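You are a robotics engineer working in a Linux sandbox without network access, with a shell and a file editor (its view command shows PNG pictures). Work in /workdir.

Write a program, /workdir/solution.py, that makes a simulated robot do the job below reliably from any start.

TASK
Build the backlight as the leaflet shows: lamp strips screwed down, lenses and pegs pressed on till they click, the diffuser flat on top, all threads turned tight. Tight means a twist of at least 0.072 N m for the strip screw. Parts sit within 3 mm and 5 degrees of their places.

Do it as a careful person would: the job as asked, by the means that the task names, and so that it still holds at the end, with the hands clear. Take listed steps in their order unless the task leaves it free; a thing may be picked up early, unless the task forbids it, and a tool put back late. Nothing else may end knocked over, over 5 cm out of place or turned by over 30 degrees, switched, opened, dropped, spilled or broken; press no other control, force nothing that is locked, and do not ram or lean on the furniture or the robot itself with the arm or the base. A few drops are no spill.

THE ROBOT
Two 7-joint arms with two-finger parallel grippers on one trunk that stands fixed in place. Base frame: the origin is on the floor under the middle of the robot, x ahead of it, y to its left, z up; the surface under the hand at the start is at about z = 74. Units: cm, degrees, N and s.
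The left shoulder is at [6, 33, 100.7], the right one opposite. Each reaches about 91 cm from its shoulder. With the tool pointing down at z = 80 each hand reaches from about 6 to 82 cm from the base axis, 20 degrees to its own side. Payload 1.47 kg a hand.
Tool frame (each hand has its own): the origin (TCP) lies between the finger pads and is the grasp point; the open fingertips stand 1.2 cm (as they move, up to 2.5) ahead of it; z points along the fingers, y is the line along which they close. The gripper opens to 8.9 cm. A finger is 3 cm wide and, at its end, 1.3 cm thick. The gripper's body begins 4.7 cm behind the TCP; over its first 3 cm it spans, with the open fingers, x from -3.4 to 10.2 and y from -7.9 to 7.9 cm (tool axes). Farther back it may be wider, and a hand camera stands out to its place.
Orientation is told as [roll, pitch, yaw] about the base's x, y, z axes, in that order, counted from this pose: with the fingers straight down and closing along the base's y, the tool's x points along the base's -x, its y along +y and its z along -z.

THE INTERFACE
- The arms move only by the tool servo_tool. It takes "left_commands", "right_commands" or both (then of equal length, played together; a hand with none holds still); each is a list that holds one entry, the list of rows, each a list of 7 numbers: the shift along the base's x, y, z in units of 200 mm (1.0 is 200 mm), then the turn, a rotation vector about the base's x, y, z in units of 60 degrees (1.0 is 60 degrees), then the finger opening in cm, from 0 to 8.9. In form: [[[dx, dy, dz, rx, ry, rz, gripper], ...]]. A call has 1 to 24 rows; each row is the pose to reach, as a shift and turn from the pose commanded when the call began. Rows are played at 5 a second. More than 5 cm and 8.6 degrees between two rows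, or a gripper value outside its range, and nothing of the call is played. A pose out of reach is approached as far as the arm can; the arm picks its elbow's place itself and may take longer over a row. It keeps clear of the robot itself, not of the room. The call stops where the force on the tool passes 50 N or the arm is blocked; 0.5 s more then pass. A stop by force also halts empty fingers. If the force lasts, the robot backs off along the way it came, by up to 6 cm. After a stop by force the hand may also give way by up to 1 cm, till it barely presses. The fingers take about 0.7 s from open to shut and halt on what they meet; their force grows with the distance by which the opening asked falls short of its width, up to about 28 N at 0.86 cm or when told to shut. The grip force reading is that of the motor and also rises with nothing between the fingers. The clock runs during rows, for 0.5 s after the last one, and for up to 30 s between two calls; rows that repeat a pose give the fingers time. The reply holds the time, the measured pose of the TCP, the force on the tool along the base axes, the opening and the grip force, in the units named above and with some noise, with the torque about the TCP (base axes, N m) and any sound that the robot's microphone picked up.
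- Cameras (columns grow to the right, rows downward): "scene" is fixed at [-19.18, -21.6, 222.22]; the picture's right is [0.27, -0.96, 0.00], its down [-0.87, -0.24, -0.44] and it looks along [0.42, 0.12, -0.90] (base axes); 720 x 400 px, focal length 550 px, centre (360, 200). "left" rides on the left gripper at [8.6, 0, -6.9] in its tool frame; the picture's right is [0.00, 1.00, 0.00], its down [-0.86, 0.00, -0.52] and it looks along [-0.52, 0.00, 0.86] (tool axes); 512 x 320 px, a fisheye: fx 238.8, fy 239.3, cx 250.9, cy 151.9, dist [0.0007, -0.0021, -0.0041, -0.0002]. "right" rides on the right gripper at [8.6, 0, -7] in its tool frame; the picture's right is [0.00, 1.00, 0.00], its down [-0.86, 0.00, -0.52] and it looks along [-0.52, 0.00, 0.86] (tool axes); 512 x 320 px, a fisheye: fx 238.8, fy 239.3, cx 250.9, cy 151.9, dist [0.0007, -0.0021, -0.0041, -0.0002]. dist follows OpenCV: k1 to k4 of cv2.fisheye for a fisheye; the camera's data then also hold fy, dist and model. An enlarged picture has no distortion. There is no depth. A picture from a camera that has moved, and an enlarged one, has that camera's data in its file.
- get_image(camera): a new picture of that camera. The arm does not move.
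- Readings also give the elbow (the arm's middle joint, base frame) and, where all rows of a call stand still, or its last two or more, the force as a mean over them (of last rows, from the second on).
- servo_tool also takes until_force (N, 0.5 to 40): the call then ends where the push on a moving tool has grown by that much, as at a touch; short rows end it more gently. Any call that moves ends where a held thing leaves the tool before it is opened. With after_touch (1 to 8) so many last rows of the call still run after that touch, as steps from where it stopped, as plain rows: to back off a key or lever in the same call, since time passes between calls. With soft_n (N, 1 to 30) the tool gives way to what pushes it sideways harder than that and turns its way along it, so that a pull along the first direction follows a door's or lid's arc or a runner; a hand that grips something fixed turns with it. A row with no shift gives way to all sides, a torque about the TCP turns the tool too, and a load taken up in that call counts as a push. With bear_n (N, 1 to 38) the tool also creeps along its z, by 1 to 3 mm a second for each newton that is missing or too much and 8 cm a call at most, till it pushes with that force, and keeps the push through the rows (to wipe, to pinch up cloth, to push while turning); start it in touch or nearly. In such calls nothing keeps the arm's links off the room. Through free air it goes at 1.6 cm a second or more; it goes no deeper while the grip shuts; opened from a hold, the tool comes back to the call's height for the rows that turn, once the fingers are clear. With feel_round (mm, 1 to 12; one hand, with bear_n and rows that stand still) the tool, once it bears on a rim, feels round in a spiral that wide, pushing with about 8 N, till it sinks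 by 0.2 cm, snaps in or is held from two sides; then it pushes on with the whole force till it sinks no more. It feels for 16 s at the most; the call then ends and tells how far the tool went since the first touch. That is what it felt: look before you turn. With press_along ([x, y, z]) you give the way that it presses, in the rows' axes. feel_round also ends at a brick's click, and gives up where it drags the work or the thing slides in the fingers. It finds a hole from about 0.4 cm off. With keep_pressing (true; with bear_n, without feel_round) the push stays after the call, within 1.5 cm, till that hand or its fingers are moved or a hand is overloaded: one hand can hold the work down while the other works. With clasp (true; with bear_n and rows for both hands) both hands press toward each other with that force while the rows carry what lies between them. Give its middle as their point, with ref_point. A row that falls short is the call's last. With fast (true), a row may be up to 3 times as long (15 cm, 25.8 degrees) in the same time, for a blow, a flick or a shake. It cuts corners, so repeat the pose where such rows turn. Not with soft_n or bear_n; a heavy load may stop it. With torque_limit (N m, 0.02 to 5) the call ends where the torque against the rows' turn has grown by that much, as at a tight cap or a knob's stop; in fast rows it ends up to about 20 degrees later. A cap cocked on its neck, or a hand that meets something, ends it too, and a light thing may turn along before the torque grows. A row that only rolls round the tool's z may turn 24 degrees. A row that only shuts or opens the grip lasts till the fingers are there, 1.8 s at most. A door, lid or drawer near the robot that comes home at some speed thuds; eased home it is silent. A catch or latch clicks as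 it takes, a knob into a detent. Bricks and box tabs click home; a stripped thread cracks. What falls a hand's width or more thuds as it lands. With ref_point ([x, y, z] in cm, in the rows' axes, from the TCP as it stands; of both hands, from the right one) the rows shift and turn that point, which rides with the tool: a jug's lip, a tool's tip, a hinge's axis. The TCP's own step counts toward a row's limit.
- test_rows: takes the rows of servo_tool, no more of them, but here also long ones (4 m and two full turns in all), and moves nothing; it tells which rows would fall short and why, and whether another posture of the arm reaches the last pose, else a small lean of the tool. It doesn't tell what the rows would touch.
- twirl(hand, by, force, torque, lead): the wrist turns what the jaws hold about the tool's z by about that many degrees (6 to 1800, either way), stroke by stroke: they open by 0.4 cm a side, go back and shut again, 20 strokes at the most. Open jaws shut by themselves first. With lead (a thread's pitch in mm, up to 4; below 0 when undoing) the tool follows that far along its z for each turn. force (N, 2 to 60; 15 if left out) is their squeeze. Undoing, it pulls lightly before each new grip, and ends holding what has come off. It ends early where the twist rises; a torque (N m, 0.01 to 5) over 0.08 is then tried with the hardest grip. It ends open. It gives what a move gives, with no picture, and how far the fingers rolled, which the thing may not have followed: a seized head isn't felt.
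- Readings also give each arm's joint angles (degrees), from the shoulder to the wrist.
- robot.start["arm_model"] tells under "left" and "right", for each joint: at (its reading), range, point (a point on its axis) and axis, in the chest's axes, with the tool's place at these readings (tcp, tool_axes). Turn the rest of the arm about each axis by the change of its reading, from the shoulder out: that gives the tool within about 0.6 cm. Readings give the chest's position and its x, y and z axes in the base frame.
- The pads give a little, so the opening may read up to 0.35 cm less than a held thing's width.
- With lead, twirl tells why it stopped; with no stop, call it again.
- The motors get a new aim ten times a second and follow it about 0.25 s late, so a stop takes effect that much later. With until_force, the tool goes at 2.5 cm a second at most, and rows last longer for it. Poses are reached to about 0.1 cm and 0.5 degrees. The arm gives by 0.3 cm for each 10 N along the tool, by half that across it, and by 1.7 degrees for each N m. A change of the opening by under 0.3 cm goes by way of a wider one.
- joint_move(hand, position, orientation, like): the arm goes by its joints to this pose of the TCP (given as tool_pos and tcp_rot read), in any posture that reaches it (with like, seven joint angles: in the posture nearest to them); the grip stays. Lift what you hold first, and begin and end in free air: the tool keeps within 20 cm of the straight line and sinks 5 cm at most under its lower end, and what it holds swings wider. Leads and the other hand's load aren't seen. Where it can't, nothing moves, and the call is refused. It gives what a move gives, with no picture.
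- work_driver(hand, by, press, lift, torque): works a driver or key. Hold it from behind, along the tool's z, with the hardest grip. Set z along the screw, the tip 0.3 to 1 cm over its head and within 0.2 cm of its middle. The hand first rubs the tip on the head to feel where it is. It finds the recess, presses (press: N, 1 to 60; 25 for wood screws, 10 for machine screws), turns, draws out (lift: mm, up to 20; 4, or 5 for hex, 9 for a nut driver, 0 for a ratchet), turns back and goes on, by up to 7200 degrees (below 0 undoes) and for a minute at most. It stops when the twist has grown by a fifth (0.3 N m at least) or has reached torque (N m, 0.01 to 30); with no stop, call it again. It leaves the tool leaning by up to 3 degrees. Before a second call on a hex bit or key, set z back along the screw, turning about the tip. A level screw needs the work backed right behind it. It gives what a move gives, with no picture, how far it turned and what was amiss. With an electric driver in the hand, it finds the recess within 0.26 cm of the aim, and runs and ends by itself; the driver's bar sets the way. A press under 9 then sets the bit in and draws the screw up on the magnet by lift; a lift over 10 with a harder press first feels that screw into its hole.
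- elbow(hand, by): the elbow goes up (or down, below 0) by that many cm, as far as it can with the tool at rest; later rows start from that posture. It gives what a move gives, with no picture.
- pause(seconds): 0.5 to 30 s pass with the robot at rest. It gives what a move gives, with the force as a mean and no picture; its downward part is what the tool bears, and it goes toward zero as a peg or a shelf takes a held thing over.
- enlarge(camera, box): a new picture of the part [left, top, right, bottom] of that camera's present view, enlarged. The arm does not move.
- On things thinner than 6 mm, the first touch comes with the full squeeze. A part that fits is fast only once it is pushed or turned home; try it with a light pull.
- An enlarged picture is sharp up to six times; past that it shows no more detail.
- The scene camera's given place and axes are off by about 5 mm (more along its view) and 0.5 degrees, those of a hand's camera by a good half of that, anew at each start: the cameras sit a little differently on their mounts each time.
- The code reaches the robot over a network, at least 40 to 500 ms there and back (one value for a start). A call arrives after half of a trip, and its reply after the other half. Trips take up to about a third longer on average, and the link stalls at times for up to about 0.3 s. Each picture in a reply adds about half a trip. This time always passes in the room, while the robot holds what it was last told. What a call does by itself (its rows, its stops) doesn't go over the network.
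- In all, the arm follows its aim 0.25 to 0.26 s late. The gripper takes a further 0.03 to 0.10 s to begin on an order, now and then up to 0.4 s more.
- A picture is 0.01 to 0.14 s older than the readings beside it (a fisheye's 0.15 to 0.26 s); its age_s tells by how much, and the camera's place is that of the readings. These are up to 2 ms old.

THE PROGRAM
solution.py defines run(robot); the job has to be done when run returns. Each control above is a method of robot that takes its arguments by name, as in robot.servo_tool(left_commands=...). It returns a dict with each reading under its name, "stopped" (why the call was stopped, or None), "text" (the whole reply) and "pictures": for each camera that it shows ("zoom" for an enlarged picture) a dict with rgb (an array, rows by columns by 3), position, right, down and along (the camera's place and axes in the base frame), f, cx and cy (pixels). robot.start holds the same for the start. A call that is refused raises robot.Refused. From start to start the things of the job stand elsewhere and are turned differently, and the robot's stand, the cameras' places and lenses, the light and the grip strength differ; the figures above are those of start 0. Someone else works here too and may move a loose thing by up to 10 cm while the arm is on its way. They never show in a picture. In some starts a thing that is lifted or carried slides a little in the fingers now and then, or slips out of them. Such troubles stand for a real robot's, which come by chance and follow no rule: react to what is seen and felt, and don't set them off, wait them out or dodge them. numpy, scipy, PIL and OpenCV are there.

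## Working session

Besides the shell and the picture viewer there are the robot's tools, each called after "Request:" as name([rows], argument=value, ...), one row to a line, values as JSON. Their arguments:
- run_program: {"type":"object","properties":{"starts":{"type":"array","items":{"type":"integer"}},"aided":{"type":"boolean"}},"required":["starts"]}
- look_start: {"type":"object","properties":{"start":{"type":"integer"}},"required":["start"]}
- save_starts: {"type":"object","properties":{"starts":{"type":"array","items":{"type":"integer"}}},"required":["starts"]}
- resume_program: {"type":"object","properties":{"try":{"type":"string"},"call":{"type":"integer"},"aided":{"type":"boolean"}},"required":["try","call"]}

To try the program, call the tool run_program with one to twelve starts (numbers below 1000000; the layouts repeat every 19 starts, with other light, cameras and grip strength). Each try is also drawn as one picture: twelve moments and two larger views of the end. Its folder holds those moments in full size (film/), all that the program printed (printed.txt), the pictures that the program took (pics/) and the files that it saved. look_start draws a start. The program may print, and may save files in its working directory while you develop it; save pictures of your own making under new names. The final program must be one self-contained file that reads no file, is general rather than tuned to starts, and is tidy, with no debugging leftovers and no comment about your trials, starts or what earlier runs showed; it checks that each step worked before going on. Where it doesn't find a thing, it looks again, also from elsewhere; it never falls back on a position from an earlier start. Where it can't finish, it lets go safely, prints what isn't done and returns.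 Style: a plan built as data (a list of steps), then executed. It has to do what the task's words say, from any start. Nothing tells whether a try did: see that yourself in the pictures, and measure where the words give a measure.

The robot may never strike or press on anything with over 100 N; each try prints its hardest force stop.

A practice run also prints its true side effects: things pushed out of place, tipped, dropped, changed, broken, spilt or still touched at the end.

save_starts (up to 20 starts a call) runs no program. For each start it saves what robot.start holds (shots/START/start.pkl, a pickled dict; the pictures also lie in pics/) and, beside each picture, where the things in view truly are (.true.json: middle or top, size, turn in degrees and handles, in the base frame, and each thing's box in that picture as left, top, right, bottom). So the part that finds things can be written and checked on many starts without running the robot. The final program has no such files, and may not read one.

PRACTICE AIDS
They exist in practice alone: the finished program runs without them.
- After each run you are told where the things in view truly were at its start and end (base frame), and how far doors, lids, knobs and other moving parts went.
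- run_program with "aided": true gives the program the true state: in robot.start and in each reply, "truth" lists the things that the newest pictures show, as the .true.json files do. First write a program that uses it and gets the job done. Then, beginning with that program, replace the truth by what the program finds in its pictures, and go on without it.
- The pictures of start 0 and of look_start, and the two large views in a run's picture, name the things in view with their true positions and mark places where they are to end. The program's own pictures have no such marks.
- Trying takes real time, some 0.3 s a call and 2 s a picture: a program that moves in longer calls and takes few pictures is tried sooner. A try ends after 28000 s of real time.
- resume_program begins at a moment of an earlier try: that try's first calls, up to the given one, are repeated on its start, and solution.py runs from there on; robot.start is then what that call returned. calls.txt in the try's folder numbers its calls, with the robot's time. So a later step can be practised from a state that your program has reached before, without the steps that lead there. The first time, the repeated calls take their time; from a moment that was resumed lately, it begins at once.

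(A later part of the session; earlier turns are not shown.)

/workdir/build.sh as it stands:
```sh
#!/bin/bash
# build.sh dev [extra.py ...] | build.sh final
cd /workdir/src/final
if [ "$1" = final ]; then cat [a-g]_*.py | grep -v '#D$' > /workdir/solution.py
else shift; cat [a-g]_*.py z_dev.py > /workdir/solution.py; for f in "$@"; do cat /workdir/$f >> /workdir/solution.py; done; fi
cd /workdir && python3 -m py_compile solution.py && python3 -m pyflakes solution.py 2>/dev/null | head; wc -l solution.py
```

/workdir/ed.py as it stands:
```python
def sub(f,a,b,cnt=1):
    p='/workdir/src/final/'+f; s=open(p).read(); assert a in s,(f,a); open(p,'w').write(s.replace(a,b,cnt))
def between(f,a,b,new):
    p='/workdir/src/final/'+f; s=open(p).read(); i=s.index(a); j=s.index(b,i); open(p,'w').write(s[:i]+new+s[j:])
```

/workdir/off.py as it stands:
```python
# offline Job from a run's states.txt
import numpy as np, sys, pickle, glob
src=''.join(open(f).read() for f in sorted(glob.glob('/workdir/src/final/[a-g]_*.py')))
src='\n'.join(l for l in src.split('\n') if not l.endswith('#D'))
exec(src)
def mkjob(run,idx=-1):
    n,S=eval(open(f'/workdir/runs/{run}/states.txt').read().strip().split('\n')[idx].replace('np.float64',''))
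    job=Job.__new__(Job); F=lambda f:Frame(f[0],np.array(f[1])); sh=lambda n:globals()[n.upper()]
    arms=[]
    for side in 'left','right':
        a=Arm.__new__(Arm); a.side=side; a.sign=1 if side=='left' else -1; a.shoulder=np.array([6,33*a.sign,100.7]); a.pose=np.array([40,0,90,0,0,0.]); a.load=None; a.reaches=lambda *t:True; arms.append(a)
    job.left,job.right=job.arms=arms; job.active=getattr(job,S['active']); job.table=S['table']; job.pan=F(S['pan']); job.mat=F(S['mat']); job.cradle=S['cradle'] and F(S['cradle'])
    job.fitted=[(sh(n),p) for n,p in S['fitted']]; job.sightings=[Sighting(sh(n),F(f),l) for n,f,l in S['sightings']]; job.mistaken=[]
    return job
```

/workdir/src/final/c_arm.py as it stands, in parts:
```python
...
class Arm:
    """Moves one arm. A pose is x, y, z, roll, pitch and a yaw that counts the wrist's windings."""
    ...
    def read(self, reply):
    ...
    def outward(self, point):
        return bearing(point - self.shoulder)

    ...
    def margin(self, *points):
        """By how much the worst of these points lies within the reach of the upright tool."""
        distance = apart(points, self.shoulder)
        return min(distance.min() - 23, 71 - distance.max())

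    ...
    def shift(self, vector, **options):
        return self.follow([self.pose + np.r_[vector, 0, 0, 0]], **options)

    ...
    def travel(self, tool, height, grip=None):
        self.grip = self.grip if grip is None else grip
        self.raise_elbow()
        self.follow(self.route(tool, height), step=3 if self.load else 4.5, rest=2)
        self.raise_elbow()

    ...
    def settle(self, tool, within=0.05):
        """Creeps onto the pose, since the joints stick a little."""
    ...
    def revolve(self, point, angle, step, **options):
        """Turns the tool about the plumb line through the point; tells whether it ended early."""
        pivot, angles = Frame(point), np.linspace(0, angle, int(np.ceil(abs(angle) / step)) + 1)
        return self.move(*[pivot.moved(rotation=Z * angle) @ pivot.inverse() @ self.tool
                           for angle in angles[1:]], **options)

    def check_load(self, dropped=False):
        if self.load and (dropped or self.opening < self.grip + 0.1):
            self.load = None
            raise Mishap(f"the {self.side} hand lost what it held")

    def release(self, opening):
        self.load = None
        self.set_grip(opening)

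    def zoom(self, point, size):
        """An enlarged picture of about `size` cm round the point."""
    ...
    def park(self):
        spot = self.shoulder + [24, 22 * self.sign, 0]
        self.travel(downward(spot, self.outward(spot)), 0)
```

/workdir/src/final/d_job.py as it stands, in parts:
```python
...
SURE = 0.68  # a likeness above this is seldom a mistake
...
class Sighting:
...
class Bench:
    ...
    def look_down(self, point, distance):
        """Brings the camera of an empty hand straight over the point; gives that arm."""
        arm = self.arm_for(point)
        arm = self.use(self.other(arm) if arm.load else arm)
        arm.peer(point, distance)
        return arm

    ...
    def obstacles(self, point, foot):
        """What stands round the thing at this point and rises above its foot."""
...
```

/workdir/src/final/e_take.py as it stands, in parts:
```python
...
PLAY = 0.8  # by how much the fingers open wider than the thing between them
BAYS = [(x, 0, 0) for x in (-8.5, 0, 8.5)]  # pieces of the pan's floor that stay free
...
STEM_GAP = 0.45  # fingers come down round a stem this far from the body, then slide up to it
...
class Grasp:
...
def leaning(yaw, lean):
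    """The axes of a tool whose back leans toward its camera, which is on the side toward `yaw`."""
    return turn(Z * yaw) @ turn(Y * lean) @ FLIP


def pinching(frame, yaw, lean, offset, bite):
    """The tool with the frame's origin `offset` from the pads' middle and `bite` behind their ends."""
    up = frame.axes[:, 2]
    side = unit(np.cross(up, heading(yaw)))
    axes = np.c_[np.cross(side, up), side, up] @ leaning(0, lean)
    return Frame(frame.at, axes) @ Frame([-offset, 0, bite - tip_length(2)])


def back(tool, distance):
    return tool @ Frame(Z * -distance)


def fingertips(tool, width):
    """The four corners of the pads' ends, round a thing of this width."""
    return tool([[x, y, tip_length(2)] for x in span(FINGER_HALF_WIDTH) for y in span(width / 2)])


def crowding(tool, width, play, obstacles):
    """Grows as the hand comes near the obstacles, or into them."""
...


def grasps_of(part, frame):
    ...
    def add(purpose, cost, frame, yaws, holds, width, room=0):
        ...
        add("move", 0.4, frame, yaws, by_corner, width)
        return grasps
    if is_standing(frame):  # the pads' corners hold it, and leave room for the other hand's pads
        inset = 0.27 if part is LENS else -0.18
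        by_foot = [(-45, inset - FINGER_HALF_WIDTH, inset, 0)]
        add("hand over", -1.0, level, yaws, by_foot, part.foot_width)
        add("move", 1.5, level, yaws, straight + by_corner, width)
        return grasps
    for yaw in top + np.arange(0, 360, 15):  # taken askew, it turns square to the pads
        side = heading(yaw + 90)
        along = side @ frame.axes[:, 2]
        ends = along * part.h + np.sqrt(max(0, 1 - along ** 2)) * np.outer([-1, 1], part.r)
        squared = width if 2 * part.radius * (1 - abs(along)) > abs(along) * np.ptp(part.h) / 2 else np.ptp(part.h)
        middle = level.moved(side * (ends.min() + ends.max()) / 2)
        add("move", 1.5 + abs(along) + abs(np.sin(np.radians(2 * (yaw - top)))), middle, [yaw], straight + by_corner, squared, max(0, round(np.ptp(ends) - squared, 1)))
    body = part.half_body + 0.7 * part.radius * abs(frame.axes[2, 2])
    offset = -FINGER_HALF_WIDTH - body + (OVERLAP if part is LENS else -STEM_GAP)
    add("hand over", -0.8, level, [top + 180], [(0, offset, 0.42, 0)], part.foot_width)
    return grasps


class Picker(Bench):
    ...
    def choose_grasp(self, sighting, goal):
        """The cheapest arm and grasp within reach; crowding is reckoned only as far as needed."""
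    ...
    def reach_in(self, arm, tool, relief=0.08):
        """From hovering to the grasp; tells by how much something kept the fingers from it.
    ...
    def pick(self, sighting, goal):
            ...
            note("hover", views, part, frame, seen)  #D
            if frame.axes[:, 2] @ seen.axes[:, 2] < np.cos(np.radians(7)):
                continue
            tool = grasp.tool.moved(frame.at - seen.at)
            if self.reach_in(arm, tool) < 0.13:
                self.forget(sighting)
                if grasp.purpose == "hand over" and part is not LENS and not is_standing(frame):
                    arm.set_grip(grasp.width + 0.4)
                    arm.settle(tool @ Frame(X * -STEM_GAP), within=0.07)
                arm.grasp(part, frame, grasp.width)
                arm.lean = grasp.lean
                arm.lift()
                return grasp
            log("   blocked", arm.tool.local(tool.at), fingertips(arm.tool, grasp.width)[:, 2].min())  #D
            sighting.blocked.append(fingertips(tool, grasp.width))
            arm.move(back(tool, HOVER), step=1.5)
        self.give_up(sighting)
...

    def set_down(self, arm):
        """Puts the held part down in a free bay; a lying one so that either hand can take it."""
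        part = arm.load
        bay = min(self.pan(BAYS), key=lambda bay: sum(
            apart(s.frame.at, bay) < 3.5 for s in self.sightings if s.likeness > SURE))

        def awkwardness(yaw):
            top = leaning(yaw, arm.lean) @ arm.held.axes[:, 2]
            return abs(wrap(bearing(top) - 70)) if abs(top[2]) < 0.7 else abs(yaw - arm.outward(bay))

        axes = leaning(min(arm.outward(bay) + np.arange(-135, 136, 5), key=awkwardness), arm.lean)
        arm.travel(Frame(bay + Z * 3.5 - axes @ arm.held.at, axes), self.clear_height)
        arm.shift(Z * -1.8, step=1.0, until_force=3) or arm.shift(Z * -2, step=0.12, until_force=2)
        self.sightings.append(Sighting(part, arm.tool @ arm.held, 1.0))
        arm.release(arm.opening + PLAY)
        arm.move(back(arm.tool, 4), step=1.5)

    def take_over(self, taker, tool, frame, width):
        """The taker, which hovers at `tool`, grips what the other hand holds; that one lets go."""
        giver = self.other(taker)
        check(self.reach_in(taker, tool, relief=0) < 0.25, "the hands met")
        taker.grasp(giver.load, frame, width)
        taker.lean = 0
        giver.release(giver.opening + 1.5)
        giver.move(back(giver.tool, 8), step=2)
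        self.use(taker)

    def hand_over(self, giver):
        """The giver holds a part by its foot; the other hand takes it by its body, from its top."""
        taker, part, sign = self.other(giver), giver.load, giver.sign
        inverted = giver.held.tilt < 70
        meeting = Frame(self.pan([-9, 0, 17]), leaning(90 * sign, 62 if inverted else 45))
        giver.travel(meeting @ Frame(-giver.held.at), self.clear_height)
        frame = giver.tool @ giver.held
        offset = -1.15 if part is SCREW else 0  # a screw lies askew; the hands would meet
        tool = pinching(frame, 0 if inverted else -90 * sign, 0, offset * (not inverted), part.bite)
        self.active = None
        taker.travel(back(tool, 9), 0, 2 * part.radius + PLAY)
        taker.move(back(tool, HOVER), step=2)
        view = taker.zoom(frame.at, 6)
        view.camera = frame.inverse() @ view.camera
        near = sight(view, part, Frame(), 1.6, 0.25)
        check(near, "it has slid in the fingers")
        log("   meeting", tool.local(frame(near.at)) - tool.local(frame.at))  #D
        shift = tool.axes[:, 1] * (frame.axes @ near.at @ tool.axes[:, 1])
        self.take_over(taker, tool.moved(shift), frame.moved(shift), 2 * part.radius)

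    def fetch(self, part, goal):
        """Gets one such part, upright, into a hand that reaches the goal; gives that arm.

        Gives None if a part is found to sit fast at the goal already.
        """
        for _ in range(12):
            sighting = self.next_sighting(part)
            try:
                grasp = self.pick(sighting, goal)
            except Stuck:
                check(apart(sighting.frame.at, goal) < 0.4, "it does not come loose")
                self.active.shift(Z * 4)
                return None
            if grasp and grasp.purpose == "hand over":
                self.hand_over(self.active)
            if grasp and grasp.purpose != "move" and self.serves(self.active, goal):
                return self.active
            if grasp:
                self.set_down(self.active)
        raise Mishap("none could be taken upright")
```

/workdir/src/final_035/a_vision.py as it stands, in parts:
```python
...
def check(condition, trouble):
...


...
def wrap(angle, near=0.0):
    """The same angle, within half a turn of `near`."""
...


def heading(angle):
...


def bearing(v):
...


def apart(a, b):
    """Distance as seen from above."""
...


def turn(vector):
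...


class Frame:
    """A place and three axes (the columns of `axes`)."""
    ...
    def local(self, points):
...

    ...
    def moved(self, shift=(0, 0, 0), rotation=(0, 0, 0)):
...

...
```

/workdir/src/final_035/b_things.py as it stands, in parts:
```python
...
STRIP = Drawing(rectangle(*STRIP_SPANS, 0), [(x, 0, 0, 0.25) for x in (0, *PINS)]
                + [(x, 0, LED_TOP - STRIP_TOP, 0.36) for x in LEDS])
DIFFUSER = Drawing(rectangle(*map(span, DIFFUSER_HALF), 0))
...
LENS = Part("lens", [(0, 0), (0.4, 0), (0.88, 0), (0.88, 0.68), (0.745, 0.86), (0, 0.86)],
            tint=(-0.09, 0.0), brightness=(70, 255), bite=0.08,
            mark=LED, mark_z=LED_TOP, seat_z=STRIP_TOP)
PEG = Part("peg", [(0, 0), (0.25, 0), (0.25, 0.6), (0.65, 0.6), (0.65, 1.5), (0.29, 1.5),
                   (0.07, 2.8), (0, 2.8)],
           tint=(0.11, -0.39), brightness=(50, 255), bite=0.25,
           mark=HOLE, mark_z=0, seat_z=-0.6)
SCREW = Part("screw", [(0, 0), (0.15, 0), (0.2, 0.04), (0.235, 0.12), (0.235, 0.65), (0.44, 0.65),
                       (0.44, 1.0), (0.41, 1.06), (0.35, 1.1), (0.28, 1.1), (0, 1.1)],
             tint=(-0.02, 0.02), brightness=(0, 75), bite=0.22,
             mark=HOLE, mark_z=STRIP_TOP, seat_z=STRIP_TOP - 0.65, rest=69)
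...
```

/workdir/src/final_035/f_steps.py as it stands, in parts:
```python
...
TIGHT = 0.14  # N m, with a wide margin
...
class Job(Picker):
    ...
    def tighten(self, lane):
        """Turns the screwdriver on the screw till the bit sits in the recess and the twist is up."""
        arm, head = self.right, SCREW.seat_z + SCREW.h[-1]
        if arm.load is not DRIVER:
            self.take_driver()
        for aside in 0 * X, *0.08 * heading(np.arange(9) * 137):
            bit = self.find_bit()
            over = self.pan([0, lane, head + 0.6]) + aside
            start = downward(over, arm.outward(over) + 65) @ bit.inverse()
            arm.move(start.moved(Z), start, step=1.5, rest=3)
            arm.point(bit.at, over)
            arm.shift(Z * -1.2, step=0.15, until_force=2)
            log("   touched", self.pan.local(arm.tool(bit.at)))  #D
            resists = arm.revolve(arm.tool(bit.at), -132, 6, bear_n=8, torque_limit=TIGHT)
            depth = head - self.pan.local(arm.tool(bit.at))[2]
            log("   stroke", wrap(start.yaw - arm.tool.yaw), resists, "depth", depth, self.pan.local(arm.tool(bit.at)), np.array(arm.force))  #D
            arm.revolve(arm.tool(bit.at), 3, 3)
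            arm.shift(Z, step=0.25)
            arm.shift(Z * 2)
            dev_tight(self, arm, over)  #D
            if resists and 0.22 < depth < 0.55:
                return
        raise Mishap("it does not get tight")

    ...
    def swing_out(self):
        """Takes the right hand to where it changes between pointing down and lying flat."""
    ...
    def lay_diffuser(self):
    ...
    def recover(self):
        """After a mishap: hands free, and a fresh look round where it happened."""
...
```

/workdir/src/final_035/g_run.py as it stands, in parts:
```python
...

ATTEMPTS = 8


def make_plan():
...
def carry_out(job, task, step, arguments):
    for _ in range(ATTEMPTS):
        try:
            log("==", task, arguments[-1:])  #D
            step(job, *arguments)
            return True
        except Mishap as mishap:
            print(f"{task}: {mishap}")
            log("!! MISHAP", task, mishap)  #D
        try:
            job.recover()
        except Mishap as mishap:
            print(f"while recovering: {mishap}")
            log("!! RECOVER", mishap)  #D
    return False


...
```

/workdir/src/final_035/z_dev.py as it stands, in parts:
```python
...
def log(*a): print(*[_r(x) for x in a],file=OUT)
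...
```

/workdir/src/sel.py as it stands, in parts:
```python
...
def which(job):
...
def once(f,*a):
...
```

```bash
cd /workdir; python3 - <<'E'
exec(open('ed.py').read())
between('e_take.py','    for yaw in top + np.arange(0, 360, 15)','    body = part.half_body','''    for side, skew in product((0, 90, 180, 270), range(-45, 46, 15)):  # it turns square to the pads
        yaw, lengthwise = top + side + skew, side % 180 > 0
        along = heading(yaw + 90) @ frame.axes[:, 2]
        ends = along * part.h + np.outer([-1, 1], part.r) * np.sqrt(abs(1 - along ** 2))
        middle = level.moved(heading(yaw + 90) * (ends.min() + ends.max()) / 2)
        squared = np.ptp(part.h) if lengthwise else width
        add("move", 1.5 + lengthwise + abs(skew) / 30, middle, [yaw], straight + by_corner,
            squared, room=max(0, round(np.ptp(ends) - squared, 1)))
''')
# 2. set_down
between('e_take.py','    def set_down','        arm.shift(Z * -1.8','''    def set_down(self, arm, taken_at=(0, 0)):
        """Puts the held part down in a free bay; a lying one so that either hand can take its foot."""
        part = arm.load

        def drawback(bay):
            others = sum(apart(s.frame.at, bay) < 3.5 for s in self.sightings if s.likeness > SURE)
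            stretch = max(0, -min(either.margin(bay) for either in self.arms))
            return 10 * others + stretch + 2 * (apart(taken_at, bay) < 3.5)

        def pointing(yaw):
            """Level and of length 1 toward the top of a lying part; zero for a standing one."""
            top = leaning(yaw, arm.lean) @ arm.held.axes[:, 2]
            return heading(bearing(top)) * (abs(top[2]) < 0.7)

        bay = min(self.pan(BAYS), key=drawback)
        yaw = min(arm.outward(bay) + np.arange(-135, 136, 5),
                  key=lambda yaw: abs(yaw - arm.outward(bay)) / 1e4 - pointing(yaw) @ Y)
        axes, spot = leaning(yaw, arm.lean), bay + 1.2 * pointing(yaw)
        arm.travel(Frame(spot + Z * 3.5 - axes @ arm.held.at, axes), self.clear_height)
''')
sub('e_take.py','''            if grasp:
                self.set_down(self.active)''','''            if grasp:
                self.set_down(self.active, sighting.frame.at)''')
# 4. screw hand-over
sub('e_take.py','''                    arm.settle(tool @ Frame(X * -STEM_GAP), within=0.07)''','''                    arm.settle(tool @ Frame(X * (0.1 - STEM_GAP)), within=0.07)''')
sub('e_take.py','''        offset = -1.15 if part is SCREW else 0  # a screw lies askew; the hands would meet
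        tool = pinching(frame, 0 if inverted else -90 * sign, 0, offset * (not inverted), part.bite)
        self.active = None
        taker.travel(back(tool, 9), 0, 2 * part.radius + PLAY)
''','''        askew = part is SCREW and not inverted  # the fingers may meet, and must not pass each other
        tool = pinching(frame, 0 if inverted else -90 * sign, 0, -1.2 * askew, part.bite)
        self.active = None
        taker.travel(back(tool, 9), 0, 2 * part.radius + (PLAY / 2 if askew else PLAY))
''')
sub('e_take.py','''check(self.reach_in(taker, tool, relief=0) < 0.25, "the hands met")''','''check(self.reach_in(taker, tool, relief=0.04) < 0.25, "the hands met")''')
# 5. confirm the twist
sub('f_steps.py','''            arm.revolve(arm.tool(bit.at), 3, 3)
            arm.shift(Z, step=0.25)
''','''            arm.revolve(arm.tool(bit.at), 3, 3)
            if resists:  # a screw that is tight resists again at once
                resists = arm.revolve(arm.tool(bit.at), -24, 6, bear_n=8, torque_limit=TIGHT)
                log("   again", wrap(start.yaw - arm.tool.yaw), resists)  #D
                arm.revolve(arm.tool(bit.at), 3, 3)
            arm.shift(Z, step=0.25)
''')
sub('g_run.py','''        except Mishap as mishap:
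            print(f"{task}: {mishap}")
            log("!! MISHAP", task, mishap)  #D
''','''        except TROUBLES as mishap:
            print(f"{task}: {mishap}")
            log("!! MISHAP", task, mishap, "" if isinstance(mishap, Mishap) else traceback.format_exc())  #D
''')
sub('g_run.py','''        except Mishap as mishap:
            print(f"while recovering: {mishap}")
            log("!! RECOVER", mishap)  #D
''','''        except TROUBLES as mishap:
            print(f"while recovering: {mishap}")
            log("!! RECOVER", mishap, "" if isinstance(mishap, Mishap) else traceback.format_exc())  #D
''')
sub('g_run.py','ATTEMPTS = 8\n','ATTEMPTS = 8\nTROUBLES = Mishap, ValueError, IndexError, cv2.error  # a misleading picture can upset a fit\n')
E
python3 - <<'E'
exec(open('off.py').read())
import time
job=mkjob('035_start14')
for bay in BAYS:
  for b in (90,70,50):
    at=job.pan(bay)+1.2*heading(b)+Z*0.65
    s=Sighting(PEG,Frame(at,turn(Z*b)@turn(Y*90)),1); t=time.time()
    a,g=job.choose_grasp(s,job.pan([12.5,0,0])); print(bay,b,a.side,g.purpose,round(g.tool.yaw),round(time.time()-t,2))
job=mkjob('035_start18')
s=Sighting(SCREW,Frame([50.35,16.35,74.9],turn(Z*51)@turn(Y*69)),1); t=time.time()
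for k in range(4):
    a,g=job.choose_grasp(s,job.pan([0,0,0])); obs=job.obstacles(s.frame.at,74.4)
    print(a.side,g.purpose,round(g.tool.yaw),g.lean,g.width,g.play,g.cost,crowding(g.tool,g.width,g.play,obs),round(time.time()-t,2)); s.blocked.append(fingertips(g.tool,g.width))
print(job.mat.local(s.frame.at))
E
```

```text
(-8.5, 0, 0) 90 left hand over -90 0.42
(-8.5, 0, 0) 70 right move 70 0.47
(-8.5, 0, 0) 50 right move 50 0.47
(0, 0, 0) 90 left hand over -90 0.44
(0, 0, 0) 70 left hand over -110 0.45
(0, 0, 0) 50 left hand over -130 0.34
(8.5, 0, 0) 90 right hand over -90 0.33
(8.5, 0, 0) 70 right hand over -110 0.34
(8.5, 0, 0) 50 right hand over -130 0.36
left move -84 -30 0.88 0.7 5.244530293416136 3.170809429382212 3.12
left hand over -129 0 0.47 0.8 -0.09938680146201417 8.642772102537624 6.16
left move -99 -30 0.88 0.5 4.744530293416136 4.955754365481305 9.5
left move -84 -30 1.1 0.4 6.244530293416136 3.084309483959542 13.11
[  5.68276997 -10.15714876   0.86914358]
```

```bash
cd /workdir; python3 - <<'E'
exec(open('ed.py').read())
sub('e_take.py','np.arange(-135, 136, 5),\n','np.arange(-145, 146, 5),\n')
E
cat > src/t13.py <<'E'
ATTEMPTS=3
DROP={0:1,1:2,2:4,5:5,6:6,7:7,8:8,9:10}
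def plate_truth(job):
    at=job.pan([10,0,3]); v=job.look_down(at,40).zoom(at,60)
    log('X plate',v.picture['id'],job.pan.at,job.pan.yaw,[(t['name'],t['centre'],t['size'],t['yaw'],t['tilt'],t['foot_top_z']) for t in v.picture['truth'] if 'diffuser' in t['name']])
def dropping(job,k):
    mv=Arm.move
    def move(s,*tools,**o):
        if len(tools)==10 and s.load is DIFFUSER:
            Arm.move=mv
            mv(s,*tools[:k],**o); s.release(1.2); mv(s,back(s.tool,3.2),step=3); s.load=DIFFUSER
            s.check_load(True)
        return mv(s,*tools,**o)
    Arm.move=move
    try: job.lay_diffuser()
    except Mishap as m:
        log('X MISHAP',m); job.active=job.right; job.recover(); job.swing_out(); job.right.park()
    plate_truth(job)
def dev_filter(job,plan):
    k=which(job)
    if k in DROP:
        job.wanted.update({STRIP:0,SCREW:0,PEG:0,LENS:0})
        return [plan[0],once(dropping,DROP[k])]
    if k==18:
        job.wanted.update({PEG:0,LENS:0}); return plan[:5]
    job.wanted.update({STRIP:0,SCREW:0,LENS:0})
    return [plan[0]]+plan[18:22]
E
./build.sh dev src/sel.py src/t13.py
```

```text
1995 solution.py
```

Request:
run_program(starts=[3,10,14,18,0,1,2,5,6,7,8,9], aided=true)

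```text
start 3: the program ran to its end; ended at 483 s after 321 calls; force stops 0; side effects: none; picture: runs/036_start3/film.png
truly, at the start (base frame, cm): backlight pan middle [42.4, -9.8, 76.0], turned -89.0 degrees; diffuser plate middle [45.8, -43.0, 77.1], turned -180.0 degrees; lamp strip middle [44.8, 30.7, 76.1], turned 0.0 degrees; lamp strip middle [44.8, 27.3, 76.1], turned 0.0 degrees; strip screw middle [44.0, 19.2, 74.9], turned 173.0 degrees; lamp lens middle [47.8, 33.9, 74.4], turned -156.0 degrees; lamp lens middle [27.8, 31.7, 74.4], turned -126.0 degrees; lamp lens middle [27.7, 13.8, 74.4], turned 124.0 degrees; lamp lens middle [32.3, 22.3, 74.8], turned 16.0 degrees; lamp lens middle [27.6, -8.5, 74.4], turned -159.0 degrees; lamp lens middle [40.7, 24.8, 74.8], turned -90.0 degrees; lamp lens middle [62.1, 18.6, 74.4], turned 152.0 degrees; lamp lens middle [31.4, 12.3, 74.8], turned 172.0 degrees; support peg middle [65.9, 22.1, 75.0], turned 143.0 degrees; support peg middle [59.7, 13.0, 75.8], turned -18.0 degrees; support peg middle [60.0, -6.7, 75.4], turned 149.0 degrees
truly, at the end (base frame, cm): backlight pan middle [42.5, -9.8, 76.0], turned -89.0 degrees; diffuser plate middle [45.8, -43.0, 77.1], turned -180.0 degrees; lamp strip middle [44.8, 30.7, 76.1], turned 0.0 degrees; lamp strip middle [44.8, 27.3, 76.1], turned 0.0 degrees; strip screw middle [44.0, 19.2, 74.9], turned 173.0 degrees; lamp lens middle [47.8, 33.9, 74.4], turned -156.0 degrees; lamp lens middle [27.8, 31.7, 74.4], turned -126.0 degrees; lamp lens middle [27.7, 13.8, 74.4], turned 124.0 degrees; lamp lens middle [32.3, 22.3, 74.8], turned 16.0 degrees; lamp lens middle [27.6, -8.5, 74.4], turned -159.0 degrees; lamp lens middle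 [40.7, 24.8, 74.8], turned -90.0 degrees; lamp lens middle [62.1, 18.6, 74.4], turned 152.0 degrees; lamp lens middle [31.4, 12.3, 74.8], turned 172.0 degrees; support peg middle [65.6, 21.6, 75.0], turned -62.0 degrees; support peg middle [42.4, -5.3, 75.7], turned -148.0 degrees; support peg middle [42.5, -14.3, 75.7], turned 101.0 degrees
press a peg in: the fingers did not shut on the thing as they should
press a peg in: the fingers did not shut on the thing as they should
press a peg in: the fingers did not shut on the thing as they should
Not done: press a peg in

start 10: the program ran to its end; ended at 373 s after 245 calls; force stops 0; side effects: none; picture: runs/036_start10/film.png
truly, at the start (base frame, cm): backlight pan middle [38.2, -25.2, 76.0], turned -91.0 degrees; diffuser plate middle [42.4, -58.5, 77.1], turned 175.0 degrees; lamp strip middle [44.8, 15.7, 76.1], turned 0.0 degrees; lamp strip middle [44.8, 12.3, 76.1], turned 0.0 degrees; strip screw middle [43.2, 7.1, 74.9], turned -149.0 degrees; lamp lens middle [27.4, 15.1, 74.4], turned 75.0 degrees; lamp lens middle [57.6, 19.4, 74.4], turned 42.0 degrees; lamp lens middle [34.9, 21.1, 74.4], turned -131.0 degrees; lamp lens middle [61.6, -21.8, 74.4], turned -168.0 degrees; lamp lens middle [27.8, 11.2, 74.4], turned -21.0 degrees; lamp lens middle [53.4, 21.2, 74.4], turned 98.0 degrees; lamp lens middle [44.7, 20.1, 74.4], turned 172.0 degrees; lamp lens middle [61.9, -30.8, 74.4], turned 80.0 degrees; support peg middle [54.8, -15.1, 75.4], turned 143.0 degrees; support peg middle [62.3, 0.3, 74.6], turned 89.0 degrees; support peg middle [29.9, 20.8, 75.4], turned 44.0 degrees
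truly, at the end (base frame, cm): backlight pan middle [38.2, -25.2, 76.0], turned -91.0 degrees; diffuser plate middle [42.4, -58.5, 77.1], turned 175.0 degrees; lamp strip middle [44.8, 15.7, 76.1], turned 0.0 degrees; lamp strip middle [44.8, 12.3, 76.1], turned 0.0 degrees; strip screw middle [43.2, 7.1, 74.9], turned -149.0 degrees; strip screw middle [64.9, 9.0, 75.3], turned -37.0 degrees; lamp lens middle [27.4, 15.1, 74.4], turned 75.0 degrees; lamp lens middle [57.6, 19.4, 74.4], turned 42.0 degrees; lamp lens middle [34.9, 21.1, 74.4], turned -131.0 degrees; lamp lens middle [61.6, -21.8, 74.4], turned -168.0 degrees; lamp lens middle [27.8, 11.2, 74.4], turned -21.0 degrees; lamp lens middle [53.4, 21.2, 74.4], turned 98.0 degrees; lamp lens middle [44.7, 20.1, 74.4], turned 172.0 degrees; lamp lens middle [61.9, -30.8, 74.4], turned 80.0 degrees; support peg middle [38.1, -29.7, 75.8], turned 132.0 degrees; support peg middle [37.9, -37.7, 75.7], turned 83.0 degrees

start 14: the program ran to its end; ended at 415 s after 262 calls; force stops 0; side effects: none; picture: runs/036_start14/film.png
truly, at the start (base frame, cm): backlight pan middle [40.2, -22.0, 76.0], turned -86.0 degrees; diffuser plate middle [45.8, -53.0, 77.1], turned -180.0 degrees; lamp strip middle [44.8, 20.7, 76.1], turned 0.0 degrees; lamp strip middle [44.8, 17.3, 76.1], turned 0.0 degrees; strip screw middle [41.9, 26.3, 74.5], turned -164.0 degrees; lamp lens middle [45.6, 25.3, 74.4], turned -122.0 degrees; lamp lens middle [37.3, 24.6, 74.4], turned -166.0 degrees; lamp lens middle [44.9, 14.3, 74.8], turned -25.0 degrees; lamp lens middle [56.5, -3.5, 74.4], turned 122.0 degrees; lamp lens middle [32.9, 13.7, 74.8], turned -133.0 degrees; lamp lens middle [58.8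, 23.7, 74.4], turned -101.0 degrees; lamp lens middle [46.3, 8.4, 74.8], turned 8.0 degrees; lamp lens middle [32.3, 1.4, 74.8], turned -101.0 degrees; support peg middle [62.4, 13.2, 74.6], turned 89.0 degrees; support peg middle [55.9, -23.9, 75.4], turned 0.0 degrees; support peg middle [59.8, -19.3, 75.4], turned 170.0 degrees
truly, at the end (base frame, cm): backlight pan middle [40.3, -21.9, 76.0], turned -86.0 degrees; diffuser plate middle [45.8, -53.0, 77.1], turned -180.0 degrees; lamp strip middle [44.8, 20.7, 76.1], turned 0.0 degrees; lamp strip middle [44.8, 17.3, 76.1], turned 0.0 degrees; strip screw middle [41.9, 26.3, 74.5], turned -164.0 degrees; lamp lens middle [45.6, 25.3, 74.4], turned -122.0 degrees; lamp lens middle [37.3, 24.6, 74.4], turned -166.0 degrees; lamp lens middle [44.9, 14.3, 74.8], turned -25.0 degrees; lamp lens middle [56.5, -3.5, 74.4], turned 122.0 degrees; lamp lens middle [32.9, 13.7, 74.8], turned -133.0 degrees; lamp lens middle [58.8, 23.7, 74.4], turned -101.0 degrees; lamp lens middle [46.3, 8.4, 74.8], turned 8.0 degrees; lamp lens middle [32.3, 1.4, 74.8], turned -101.0 degrees; support peg middle [41.2, -34.4, 75.7], turned 22.0 degrees; support peg middle [40.6, -26.4, 75.7], turned -5.0 degrees; support peg middle [40.0, -17.4, 75.7], turned 124.0 degrees

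start 18: the program ran to its end; ended at 639 s after 303 calls; force stops 0; side effects: none; picture: runs/036_start18/film.png
truly, at the start (base frame, cm): backlight pan middle [42.3, -6.0, 76.0], turned -90.0 degrees; diffuser plate middle [44.1, -38.9, 77.1], turned 174.0 degrees; lamp strip middle [44.8, 35.7, 76.1], turned 0.0 degrees; lamp strip middle [44.8, 32.3, 76.1], turned 0.0 degrees; lamp lens middle [59.0, 8.9, 74.4], turned -143.0 degrees; lamp lens middle [27.7, 20.7, 74.4], turned 173.0 degrees; lamp lens middle [56.9, 3.5, 74.4], turned -151.0 degrees; lamp lens middle [31.1, 22.4, 74.8], turned -89.0 degrees; lamp lens middle [28.2, 8.1, 74.4], turned -73.0 degrees; lamp lens middle [33.7, 39.5, 74.4], turned 142.0 degrees; lamp lens middle [60.2, 13.1, 74.4], turned -8.0 degrees; lamp lens middle [28.4, 1.8, 74.4], turned -84.0 degrees; support peg middle [62.0, 22.8, 75.4], turned -149.0 degrees; support peg middle [58.3, -4.3, 75.4], turned 9.0 degrees; support peg middle [63.2, 16.4, 75.4], turned 96.0 degrees; support peg middle [62.3, 34.6, 75.4], turned -171.0 degrees
truly, at the end (base frame, cm): backlight pan middle [40.2, -7.8, 76.5], turned -84.0 degrees; diffuser plate middle [44.1, -38.9, 77.1], turned 175.0 degrees; lamp strip middle [35.7, -8.2, 76.0], turned -84.0 degrees; lamp strip middle [44.7, -7.4, 75.7], turned -84.0 degrees; strip screw middle [35.7, -8.2, 76.0], turned 70.0 degrees; lamp lens middle [59.0, 8.9, 74.4], turned -143.0 degrees; lamp lens middle [27.7, 20.7, 74.4], turned 173.0 degrees; lamp lens middle [56.9, 3.5, 74.4], turned -151.0 degrees; lamp lens middle [31.1, 22.4, 74.8], turned -89.0 degrees; lamp lens middle [28.0, 7.9, 74.4], turned -73.0 degrees; lamp lens middle [33.7, 39.5,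 74.4], turned 142.0 degrees; lamp lens middle [60.2, 13.1, 74.4], turned -8.0 degrees; lamp lens middle [28.3, 1.7, 74.4], turned -84.0 degrees; support peg middle [62.0, 22.8, 75.4], turned -149.0 degrees; support peg middle [58.3, -4.3, 75.4], turned 9.0 degrees; support peg middle [63.2, 16.4, 75.4], turned 96.0 degrees
start a screw by hand: the right hand lost what it held

start 0: the program ran to its end; ended at 161 s after 62 calls; force stops 0; side effects: none; picture: runs/036_start0/film.png
truly, at the start (base frame, cm): backlight pan middle [37.3, -11.0, 76.0], turned -90.0 degrees; diffuser plate middle [38.9, -43.9, 77.1], turned 172.0 degrees; lamp strip middle [39.8, 30.7, 76.1], turned 0.0 degrees; lamp strip middle [39.8, 27.3, 76.1], turned 0.0 degrees; strip screw middle [28.8, 34.3, 74.5], turned -133.0 degrees; strip screw middle [26.6, 12.7, 74.9], turned 28.0 degrees; lamp lens middle [49.5, 34.4, 74.4], turned 59.0 degrees; lamp lens middle [23.0, -7.0, 74.4], turned -157.0 degrees; lamp lens middle [43.4, 34.0, 74.4], turned -55.0 degrees; lamp lens middle [45.9, 9.3, 74.4], turned -82.0 degrees; lamp lens middle [31.5, 23.8, 74.8], turned 164.0 degrees; lamp lens middle [22.7, 0.4, 74.4], turned 117.0 degrees; lamp lens middle [22.4, 18.4, 74.4], turned -49.0 degrees; lamp lens middle [54.0, -2.3, 74.4], turned 121.0 degrees; support peg middle [58.5, 6.6, 75.4], turned -50.0 degrees; support peg middle [56.8, 29.6, 75.4], turned 64.0 degrees
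truly, at the end (base frame, cm): backlight pan middle [37.3, -11.0, 76.0], turned -90.0 degrees; diffuser plate middle [39.7, -44.8, 77.1], turned 168.0 degrees; lamp strip middle [39.8, 30.7, 76.1], turned 0.0 degrees; lamp strip middle [39.8, 27.3, 76.1], turned 0.0 degrees; strip screw middle [28.8, 34.3, 74.5], turned -133.0 degrees; strip screw middle [26.6, 12.7, 74.9], turned 28.0 degrees; lamp lens middle [49.5, 34.4, 74.4], turned 59.0 degrees; lamp lens middle [23.0, -7.0, 74.4], turned -157.0 degrees; lamp lens middle [43.4, 34.0, 74.4], turned -55.0 degrees; lamp lens middle [45.9, 9.3, 74.4], turned -82.0 degrees; lamp lens middle [31.5, 23.8, 74.8], turned 164.0 degrees; lamp lens middle [22.7, 0.4, 74.4], turned 117.0 degrees; lamp lens middle [22.4, 18.4, 74.4], turned -49.0 degrees; lamp lens middle [54.0, -2.3, 74.4], turned 121.0 degrees; support peg middle [58.5, 6.6, 75.4], turned -50.0 degrees; support peg middle [56.8, 29.6, 75.4], turned 64.0 degrees

start 1: the program ran to its end; ended at 155 s after 65 calls; force stops 0; side effects: none; picture: runs/036_start1/film.png
truly, at the start (base frame, cm): backlight pan middle [39.3, -5.4, 76.0], turned -92.0 degrees; diffuser plate middle [42.7, -38.1, 77.1], turned -177.0 degrees; lamp strip middle [44.8, 35.7, 76.1], turned 0.0 degrees; lamp strip middle [44.8, 32.3, 76.1], turned 0.0 degrees; strip screw middle [56.2, 0.3, 74.5], turned -38.0 degrees; lamp lens middle [42.9, 28.9, 74.8], turned 131.0 degrees; lamp lens middle [57.9, 6.5, 74.4], turned 131.0 degrees; lamp lens middle [50.9, 41.0, 74.4], turned -19.0 degrees; lamp lens middle [56.9, 11.2, 74.4], turned -135.0 degrees; lamp lens middle [61.8, 30.5, 74.4], turned -32.0 degrees; lamp lens middle [27.5, 34.0, 74.4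], turned -130.0 degrees; lamp lens middle [62.8, 26.0, 74.4], turned -67.0 degrees; lamp lens middle [57.8, 39.6, 74.4], turned 11.0 degrees; support peg middle [46.3, 41.0, 75.4], turned -58.0 degrees; support peg middle [32.0, 39.7, 75.4], turned 138.0 degrees; support peg middle [42.4, 24.2, 75.8], turned 96.0 degrees
truly, at the end (base frame, cm): backlight pan middle [39.3, -5.4, 76.0], turned -92.0 degrees; diffuser plate middle [45.2, -34.7, 77.6], turned -172.0 degrees; lamp strip middle [44.8, 35.7, 76.1], turned 0.0 degrees; lamp strip middle [44.8, 32.3, 76.1], turned 0.0 degrees; lamp lens middle [42.9, 28.9, 74.8], turned 131.0 degrees; lamp lens middle [57.9, 6.5, 74.4], turned 131.0 degrees; lamp lens middle [50.9, 41.0, 74.4], turned -19.0 degrees; lamp lens middle [56.9, 11.2, 74.4], turned -135.0 degrees; lamp lens middle [61.8, 30.5, 74.4], turned -32.0 degrees; lamp lens middle [27.5, 34.0, 74.4], turned -130.0 degrees; lamp lens middle [62.8, 26.0, 74.4], turned -67.0 degrees; lamp lens middle [57.8, 39.6, 74.4], turned 11.0 degrees; support peg middle [46.3, 41.0, 75.4], turned -58.0 degrees; support peg middle [32.0, 39.7, 75.4], turned 138.0 degrees; support peg middle [42.4, 24.2, 75.8], turned 96.0 degrees; support peg middle [36.4, 28.8, 75.8], turned -125.0 degrees

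start 2: the program ran to its end; ended at 146 s after 59 calls; force stops 0; side effects: none; picture: runs/036_start2/film.png
truly, at the start (base frame, cm): backlight pan middle [39.0, -15.4, 76.0], turned -95.0 degrees; diffuser plate middle [40.8, -48.0, 77.1], turned -180.0 degrees; lamp strip middle [39.8, 25.7, 76.1], turned 0.0 degrees; lamp strip middle [39.8, 22.3, 76.1], turned 0.0 degrees; strip screw middle [37.6, 12.1, 74.9], turned -92.0 degrees; lamp lens middle [34.6, 29.5, 74.4], turned 29.0 degrees; lamp lens middle [21.9, 2.2, 74.4], turned 93.0 degrees; lamp lens middle [56.7, 10.0, 74.4], turned 69.0 degrees; lamp lens middle [54.8, -6.3, 74.4], turned 103.0 degrees; lamp lens middle [23.2, -1.9, 74.4], turned -164.0 degrees; lamp lens middle [47.5, 31.0, 74.4], turned -47.0 degrees; lamp lens middle [48.0, 19.9, 74.8], turned -157.0 degrees; lamp lens middle [55.4, -19.2, 74.4], turned 132.0 degrees; support peg middle [57.5, 23.9, 75.4], turned -76.0 degrees; support peg middle [22.2, 21.9, 75.4], turned -60.0 degrees; support peg middle [57.8, 1.2, 75.4], turned -152.0 degrees
truly, at the end (base frame, cm): backlight pan middle [39.0, -15.4, 76.0], turned -95.0 degrees; diffuser plate middle [39.2, -38.2, 77.9], turned -154.0 degrees; lamp strip middle [39.8, 25.7, 76.1], turned 0.0 degrees; lamp strip middle [39.8, 22.3, 76.1], turned 0.0 degrees; strip screw middle [37.6, 12.1, 74.9], turned -92.0 degrees; strip screw middle [55.2, 18.9, 74.9], turned -147.0 degrees; lamp lens middle [34.6, 29.5, 74.4], turned 29.0 degrees; lamp lens middle [21.9, 2.2, 74.4], turned 93.0 degrees; lamp lens middle [56.7, 10.0, 74.4], turned 69.0 degrees; lamp lens middle [54.8, -6.3, 74.4], turned 103.0 degrees; lamp lens middle [23.2, -1.9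, 74.4], turned -164.0 degrees; lamp lens middle [47.5, 31.0, 74.4], turned -47.0 degrees; lamp lens middle [48.0, 19.9, 74.8], turned -157.0 degrees; lamp lens middle [55.4, -19.2, 74.4], turned 132.0 degrees; support peg middle [57.5, 23.9, 75.4], turned -76.0 degrees; support peg middle [22.2, 21.9, 75.4], turned -60.0 degrees

start 5: the program ran to its end; ended at 162 s after 58 calls; force stops 0; side effects: none; picture: runs/036_start5/film.png
truly, at the start (base frame, cm): backlight pan middle [39.3, -22.5, 76.0], turned -90.0 degrees; diffuser plate middle [44.5, -53.7, 77.1], turned -179.0 degrees; lamp strip middle [44.8, 20.7, 76.1], turned 0.0 degrees; lamp strip middle [44.8, 17.3, 76.1], turned 0.0 degrees; lamp lens middle [62.4, 20.0, 74.4], turned 0.0 degrees; lamp lens middle [49.9, 15.2, 74.8], turned -132.0 degrees; lamp lens middle [27.3, 8.8, 74.4], turned 93.0 degrees; lamp lens middle [41.5, 24.3, 74.4], turned -133.0 degrees; lamp lens middle [57.5, -7.3, 74.4], turned -148.0 degrees; lamp lens middle [61.8, 10.2, 74.4], turned 74.0 degrees; lamp lens middle [58.1, -16.3, 74.4], turned 66.0 degrees; lamp lens middle [37.8, 8.2, 74.8], turned -134.0 degrees; support peg middle [67.1, 9.1, 75.8], turned 52.0 degrees; support peg middle [35.2, 25.0, 75.4], turned 72.0 degrees; support peg middle [43.0, 11.7, 75.8], turned -133.0 degrees; support peg middle [55.3, -20.0, 75.4], turned -81.0 degrees
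truly, at the end (base frame, cm): backlight pan middle [39.3, -22.5, 76.0], turned -90.0 degrees; diffuser plate middle [40.3, -42.8, 78.0], turned -131.0 degrees; lamp strip middle [44.8, 20.7, 76.1], turned 0.0 degrees; lamp strip middle [44.8, 17.3, 76.1], turned 0.0 degrees; strip screw middle [66.4, 3.0, 74.9], turned -160.0 degrees; strip screw middle [54.1, -25.4, 74.5], turned -170.0 degrees; lamp lens middle [62.4, 20.0, 74.4], turned 0.0 degrees; lamp lens middle [49.9, 15.2, 74.8], turned -132.0 degrees; lamp lens middle [27.3, 8.8, 74.4], turned 93.0 degrees; lamp lens middle [41.5, 24.3, 74.4], turned -133.0 degrees; lamp lens middle [57.5, -7.3, 74.4], turned -148.0 degrees; lamp lens middle [61.8, 10.2, 74.4], turned 74.0 degrees; lamp lens middle [58.1, -16.3, 74.4], turned 66.0 degrees; lamp lens middle [37.8, 8.2, 74.8], turned -134.0 degrees; support peg middle [67.1, 9.1, 75.8], turned 52.0 degrees; support peg middle [35.2, 25.0, 75.4], turned 72.0 degrees

start 6: the program ran to its end; ended at 157 s after 62 calls; force stops 0; side effects: none; picture: runs/036_start6/film.png
truly, at the start (base frame, cm): backlight pan middle [47.3, -16.0, 76.0], turned -90.0 degrees; diffuser plate middle [47.5, -48.5, 77.1], turned 174.0 degrees; lamp strip middle [49.8, 25.7, 76.1], turned 0.0 degrees; lamp strip middle [49.8, 22.3, 76.1], turned 0.0 degrees; lamp lens middle [68.5, 9.5, 74.4], turned 134.0 degrees; lamp lens middle [49.5, 13.6, 74.8], turned -73.0 degrees; lamp lens middle [61.9, 1.7, 74.4], turned -124.0 degrees; lamp lens middle [66.2, -6.9, 74.4], turned 35.0 degrees; lamp lens middle [42.0, 13.9, 74.8], turned 67.0 degrees; lamp lens middle [40.0, 29.6, 74.4], turned -72.0 degrees; lamp lens middle [32.9, 1.0, 74.4],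 turned 17.0 degrees; lamp lens middle [35.1, 18.9, 74.8], turned 91.0 degrees; support peg middle [32.2, -3.5, 75.4], turned -112.0 degrees; support peg middle [65.6, -14.1, 75.4], turned 124.0 degrees; support peg middle [66.5, 15.2, 75.4], turned 124.0 degrees; support peg middle [65.7, -27.7, 75.4], turned 0.0 degrees
truly, at the end (base frame, cm): backlight pan middle [47.3, -16.0, 76.0], turned -90.0 degrees; diffuser plate middle [46.0, -31.7, 78.1], turned -128.0 degrees; lamp strip middle [49.8, 25.7, 76.1], turned 0.0 degrees; lamp strip middle [49.8, 22.3, 76.1], turned 0.0 degrees; strip screw middle [68.5, 18.7, 74.5], turned -12.0 degrees; strip screw middle [64.5, -2.8, 74.5], turned -153.0 degrees; lamp lens middle [68.5, 9.5, 74.4], turned 134.0 degrees; lamp lens middle [49.5, 13.6, 74.8], turned -73.0 degrees; lamp lens middle [61.9, 1.7, 74.4], turned -124.0 degrees; lamp lens middle [66.2, -6.9, 74.4], turned 35.0 degrees; lamp lens middle [42.0, 13.9, 74.8], turned 67.0 degrees; lamp lens middle [40.0, 29.6, 74.4], turned -72.0 degrees; lamp lens middle [32.9, 1.0, 74.4], turned 17.0 degrees; lamp lens middle [35.1, 18.9, 74.8], turned 91.0 degrees; support peg middle [32.2, -3.5, 75.4], turned -112.0 degrees; support peg middle [65.6, -14.1, 75.4], turned 124.0 degrees

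start 7: the program ran to its end; ended at 166 s after 63 calls; force stops 0; side effects: none; picture: runs/036_start7/film.png
truly, at the start (base frame, cm): backlight pan middle [42.1, -14.8, 76.0], turned -90.0 degrees; diffuser plate middle [42.3, -48.8, 77.1], turned 169.0 degrees; lamp strip middle [44.8, 25.7, 76.1], turned 0.0 degrees; lamp strip middle [44.8, 22.3, 76.1], turned 0.0 degrees; lamp lens middle [27.1, 24.0, 74.4], turned -79.0 degrees; lamp lens middle [60.1, -1.7, 74.4], turned -90.0 degrees; lamp lens middle [27.3, 8.0, 74.4], turned 72.0 degrees; lamp lens middle [51.2, 30.7, 74.4], turned 159.0 degrees; lamp lens middle [31.1, 10.4, 74.8], turned -92.0 degrees; lamp lens middle [33.5, 29.5, 74.4], turned 32.0 degrees; lamp lens middle [60.6, -21.7, 74.4], turned -64.0 degrees; lamp lens middle [60.9, -7.8, 74.4], turned 42.0 degrees; support peg middle [32.3, 16.6, 75.8], turned 71.0 degrees; support peg middle [27.2, -10.1, 75.4], turned -7.0 degrees; support peg middle [39.6, 17.8, 75.8], turned -112.0 degrees; support peg middle [27.1, -5.4, 75.4], turned 157.0 degrees
truly, at the end (base frame, cm): backlight pan middle [42.1, -14.8, 76.0], turned -90.0 degrees; diffuser plate middle [40.9, -25.4, 77.8], turned -125.0 degrees; lamp strip middle [44.8, 25.7, 76.1], turned 0.0 degrees; lamp strip middle [44.8, 22.3, 76.1], turned 0.0 degrees; lamp lens middle [27.1, 24.0, 74.4], turned -79.0 degrees; lamp lens middle [60.1, -1.7, 74.4], turned -90.0 degrees; lamp lens middle [27.3, 8.0, 74.4], turned 72.0 degrees; lamp lens middle [51.2, 30.7, 74.4], turned 159.0 degrees; lamp lens middle [31.1, 10.4, 74.8], turned -92.0 degrees; lamp lens middle [33.5, 29.5, 74.4], turned 32.0 degrees; lamp lens middle [60.6, -21.7, 74.4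], turned -64.0 degrees; lamp lens middle [60.9, -7.8, 74.4], turned 42.0 degrees; support peg middle [32.3, 16.6, 75.8], turned 71.0 degrees; support peg middle [27.2, -10.1, 75.4], turned -7.0 degrees; support peg middle [39.6, 17.8, 75.8], turned -112.0 degrees; support peg middle [27.1, -5.4, 75.4], turned 157.0 degrees

start 8: the program ran to its end; ended at 155 s after 61 calls; force stops 0; side effects: none; picture: runs/036_start8/film.png
truly, at the start (base frame, cm): backlight pan middle [37.3, -21.0, 76.0], turned -90.0 degrees; diffuser plate middle [39.6, -51.9, 77.1], turned -180.0 degrees; lamp strip middle [39.8, 20.7, 76.1], turned 0.0 degrees; lamp strip middle [39.8, 17.3, 76.1], turned 0.0 degrees; strip screw middle [24.6, 24.4, 74.5], turned -72.0 degrees; lamp lens middle [26.5, 3.2, 74.8], turned -118.0 degrees; lamp lens middle [30.4, 15.3, 74.8], turned 103.0 degrees; lamp lens middle [40.9, 8.8, 74.8], turned 66.0 degrees; lamp lens middle [56.4, -4.6, 74.4], turned -144.0 degrees; lamp lens middle [30.6, 27.3, 74.4], turned 143.0 degrees; lamp lens middle [57.7, 17.2, 74.4], turned -17.0 degrees; lamp lens middle [53.6, -28.8, 74.4], turned 26.0 degrees; lamp lens middle [51.7, -3.4, 74.4], turned -48.0 degrees; support peg middle [23.0, -5.5, 75.4], turned 63.0 degrees; support peg middle [56.2, -11.4, 75.4], turned -95.0 degrees; support peg middle [43.4, 24.5, 75.4], turned -18.0 degrees
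truly, at the end (base frame, cm): backlight pan middle [37.3, -21.0, 76.0], turned -90.0 degrees; diffuser plate middle [37.6, -29.3, 77.7], turned -108.0 degrees; lamp strip middle [39.8, 20.7, 76.1], turned 0.0 degrees; lamp strip middle [39.8, 17.3, 76.1], turned 0.0 degrees; strip screw middle [24.6, 24.4, 74.5], turned -72.0 degrees; lamp lens middle [26.5, 3.2, 74.8], turned -118.0 degrees; lamp lens middle [30.4, 15.3, 74.8], turned 103.0 degrees; lamp lens middle [40.9, 8.8, 74.8], turned 66.0 degrees; lamp lens middle [56.4, -4.6, 74.4], turned -144.0 degrees; lamp lens middle [30.6, 27.3, 74.4], turned 143.0 degrees; lamp lens middle [57.7, 17.2, 74.4], turned -17.0 degrees; lamp lens middle [53.6, -28.8, 74.4], turned 26.0 degrees; lamp lens middle [51.7, -3.4, 74.4], turned -48.0 degrees; support peg middle [23.0, -5.5, 75.4], turned 63.0 degrees; support peg middle [56.2, -11.4, 75.4], turned -95.0 degrees; support peg middle [43.4, 24.5, 75.4], turned -18.0 degrees

start 9: the program ran to its end; ended at 163 s after 62 calls; force stops 0; side effects: none; picture: runs/036_start9/film.png
truly, at the start (base frame, cm): backlight pan middle [46.4, -15.3, 76.0], turned -90.0 degrees; diffuser plate middle [46.9, -48.9, 77.1], turned 177.0 degrees; lamp strip middle [49.8, 25.7, 76.1], turned 0.0 degrees; lamp strip middle [49.8, 22.3, 76.1], turned 0.0 degrees; lamp lens middle [37.1, 11.0, 74.8], turned 107.0 degrees; lamp lens middle [62.7, -14.7, 74.4], turned -155.0 degrees; lamp lens middle [48.9, 19.9, 74.8], turned 110.0 degrees; lamp lens middle [39.9, 30.1, 74.4], turned 3.0 degrees; lamp lens middle [32.4, 0.0, 74.4], turned -23.0 degrees; lamp lens middle [32.2, 13.0, 74.4], turned -35.0 degrees; lamp lens middle [37.4, 20.1, 74.8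], turned -18.0 degrees; lamp lens middle [50.1, 29.6, 74.4], turned 140.0 degrees; support peg middle [63.0, 6.9, 75.8], turned -18.0 degrees; support peg middle [58.4, 29.5, 75.4], turned 34.0 degrees; support peg middle [65.7, 5.7, 76.2], turned 89.0 degrees; support peg middle [61.1, -8.6, 75.4], turned 102.0 degrees
truly, at the end (base frame, cm): backlight pan middle [46.4, -15.3, 76.0], turned -90.0 degrees; diffuser plate middle [46.9, -16.0, 77.7], turned -88.0 degrees; lamp strip middle [49.8, 25.7, 76.1], turned 0.0 degrees; lamp strip middle [49.8, 22.3, 76.1], turned 0.0 degrees; strip screw middle [64.2, -9.0, 74.5], turned -180.0 degrees; lamp lens middle [37.1, 11.0, 74.8], turned 107.0 degrees; lamp lens middle [62.7, -14.7, 74.4], turned -155.0 degrees; lamp lens middle [48.9, 19.9, 74.8], turned 110.0 degrees; lamp lens middle [39.9, 30.1, 74.4], turned 3.0 degrees; lamp lens middle [32.4, 0.0, 74.4], turned -23.0 degrees; lamp lens middle [32.2, 13.0, 74.4], turned -35.0 degrees; lamp lens middle [37.4, 20.1, 74.8], turned -18.0 degrees; lamp lens middle [50.1, 29.6, 74.4], turned 140.0 degrees; support peg middle [63.0, 6.9, 75.8], turned -18.0 degrees; support peg middle [58.4, 29.5, 75.4], turned 34.0 degrees; support peg middle [65.7, 5.7, 76.2], turned 89.0 degrees
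```

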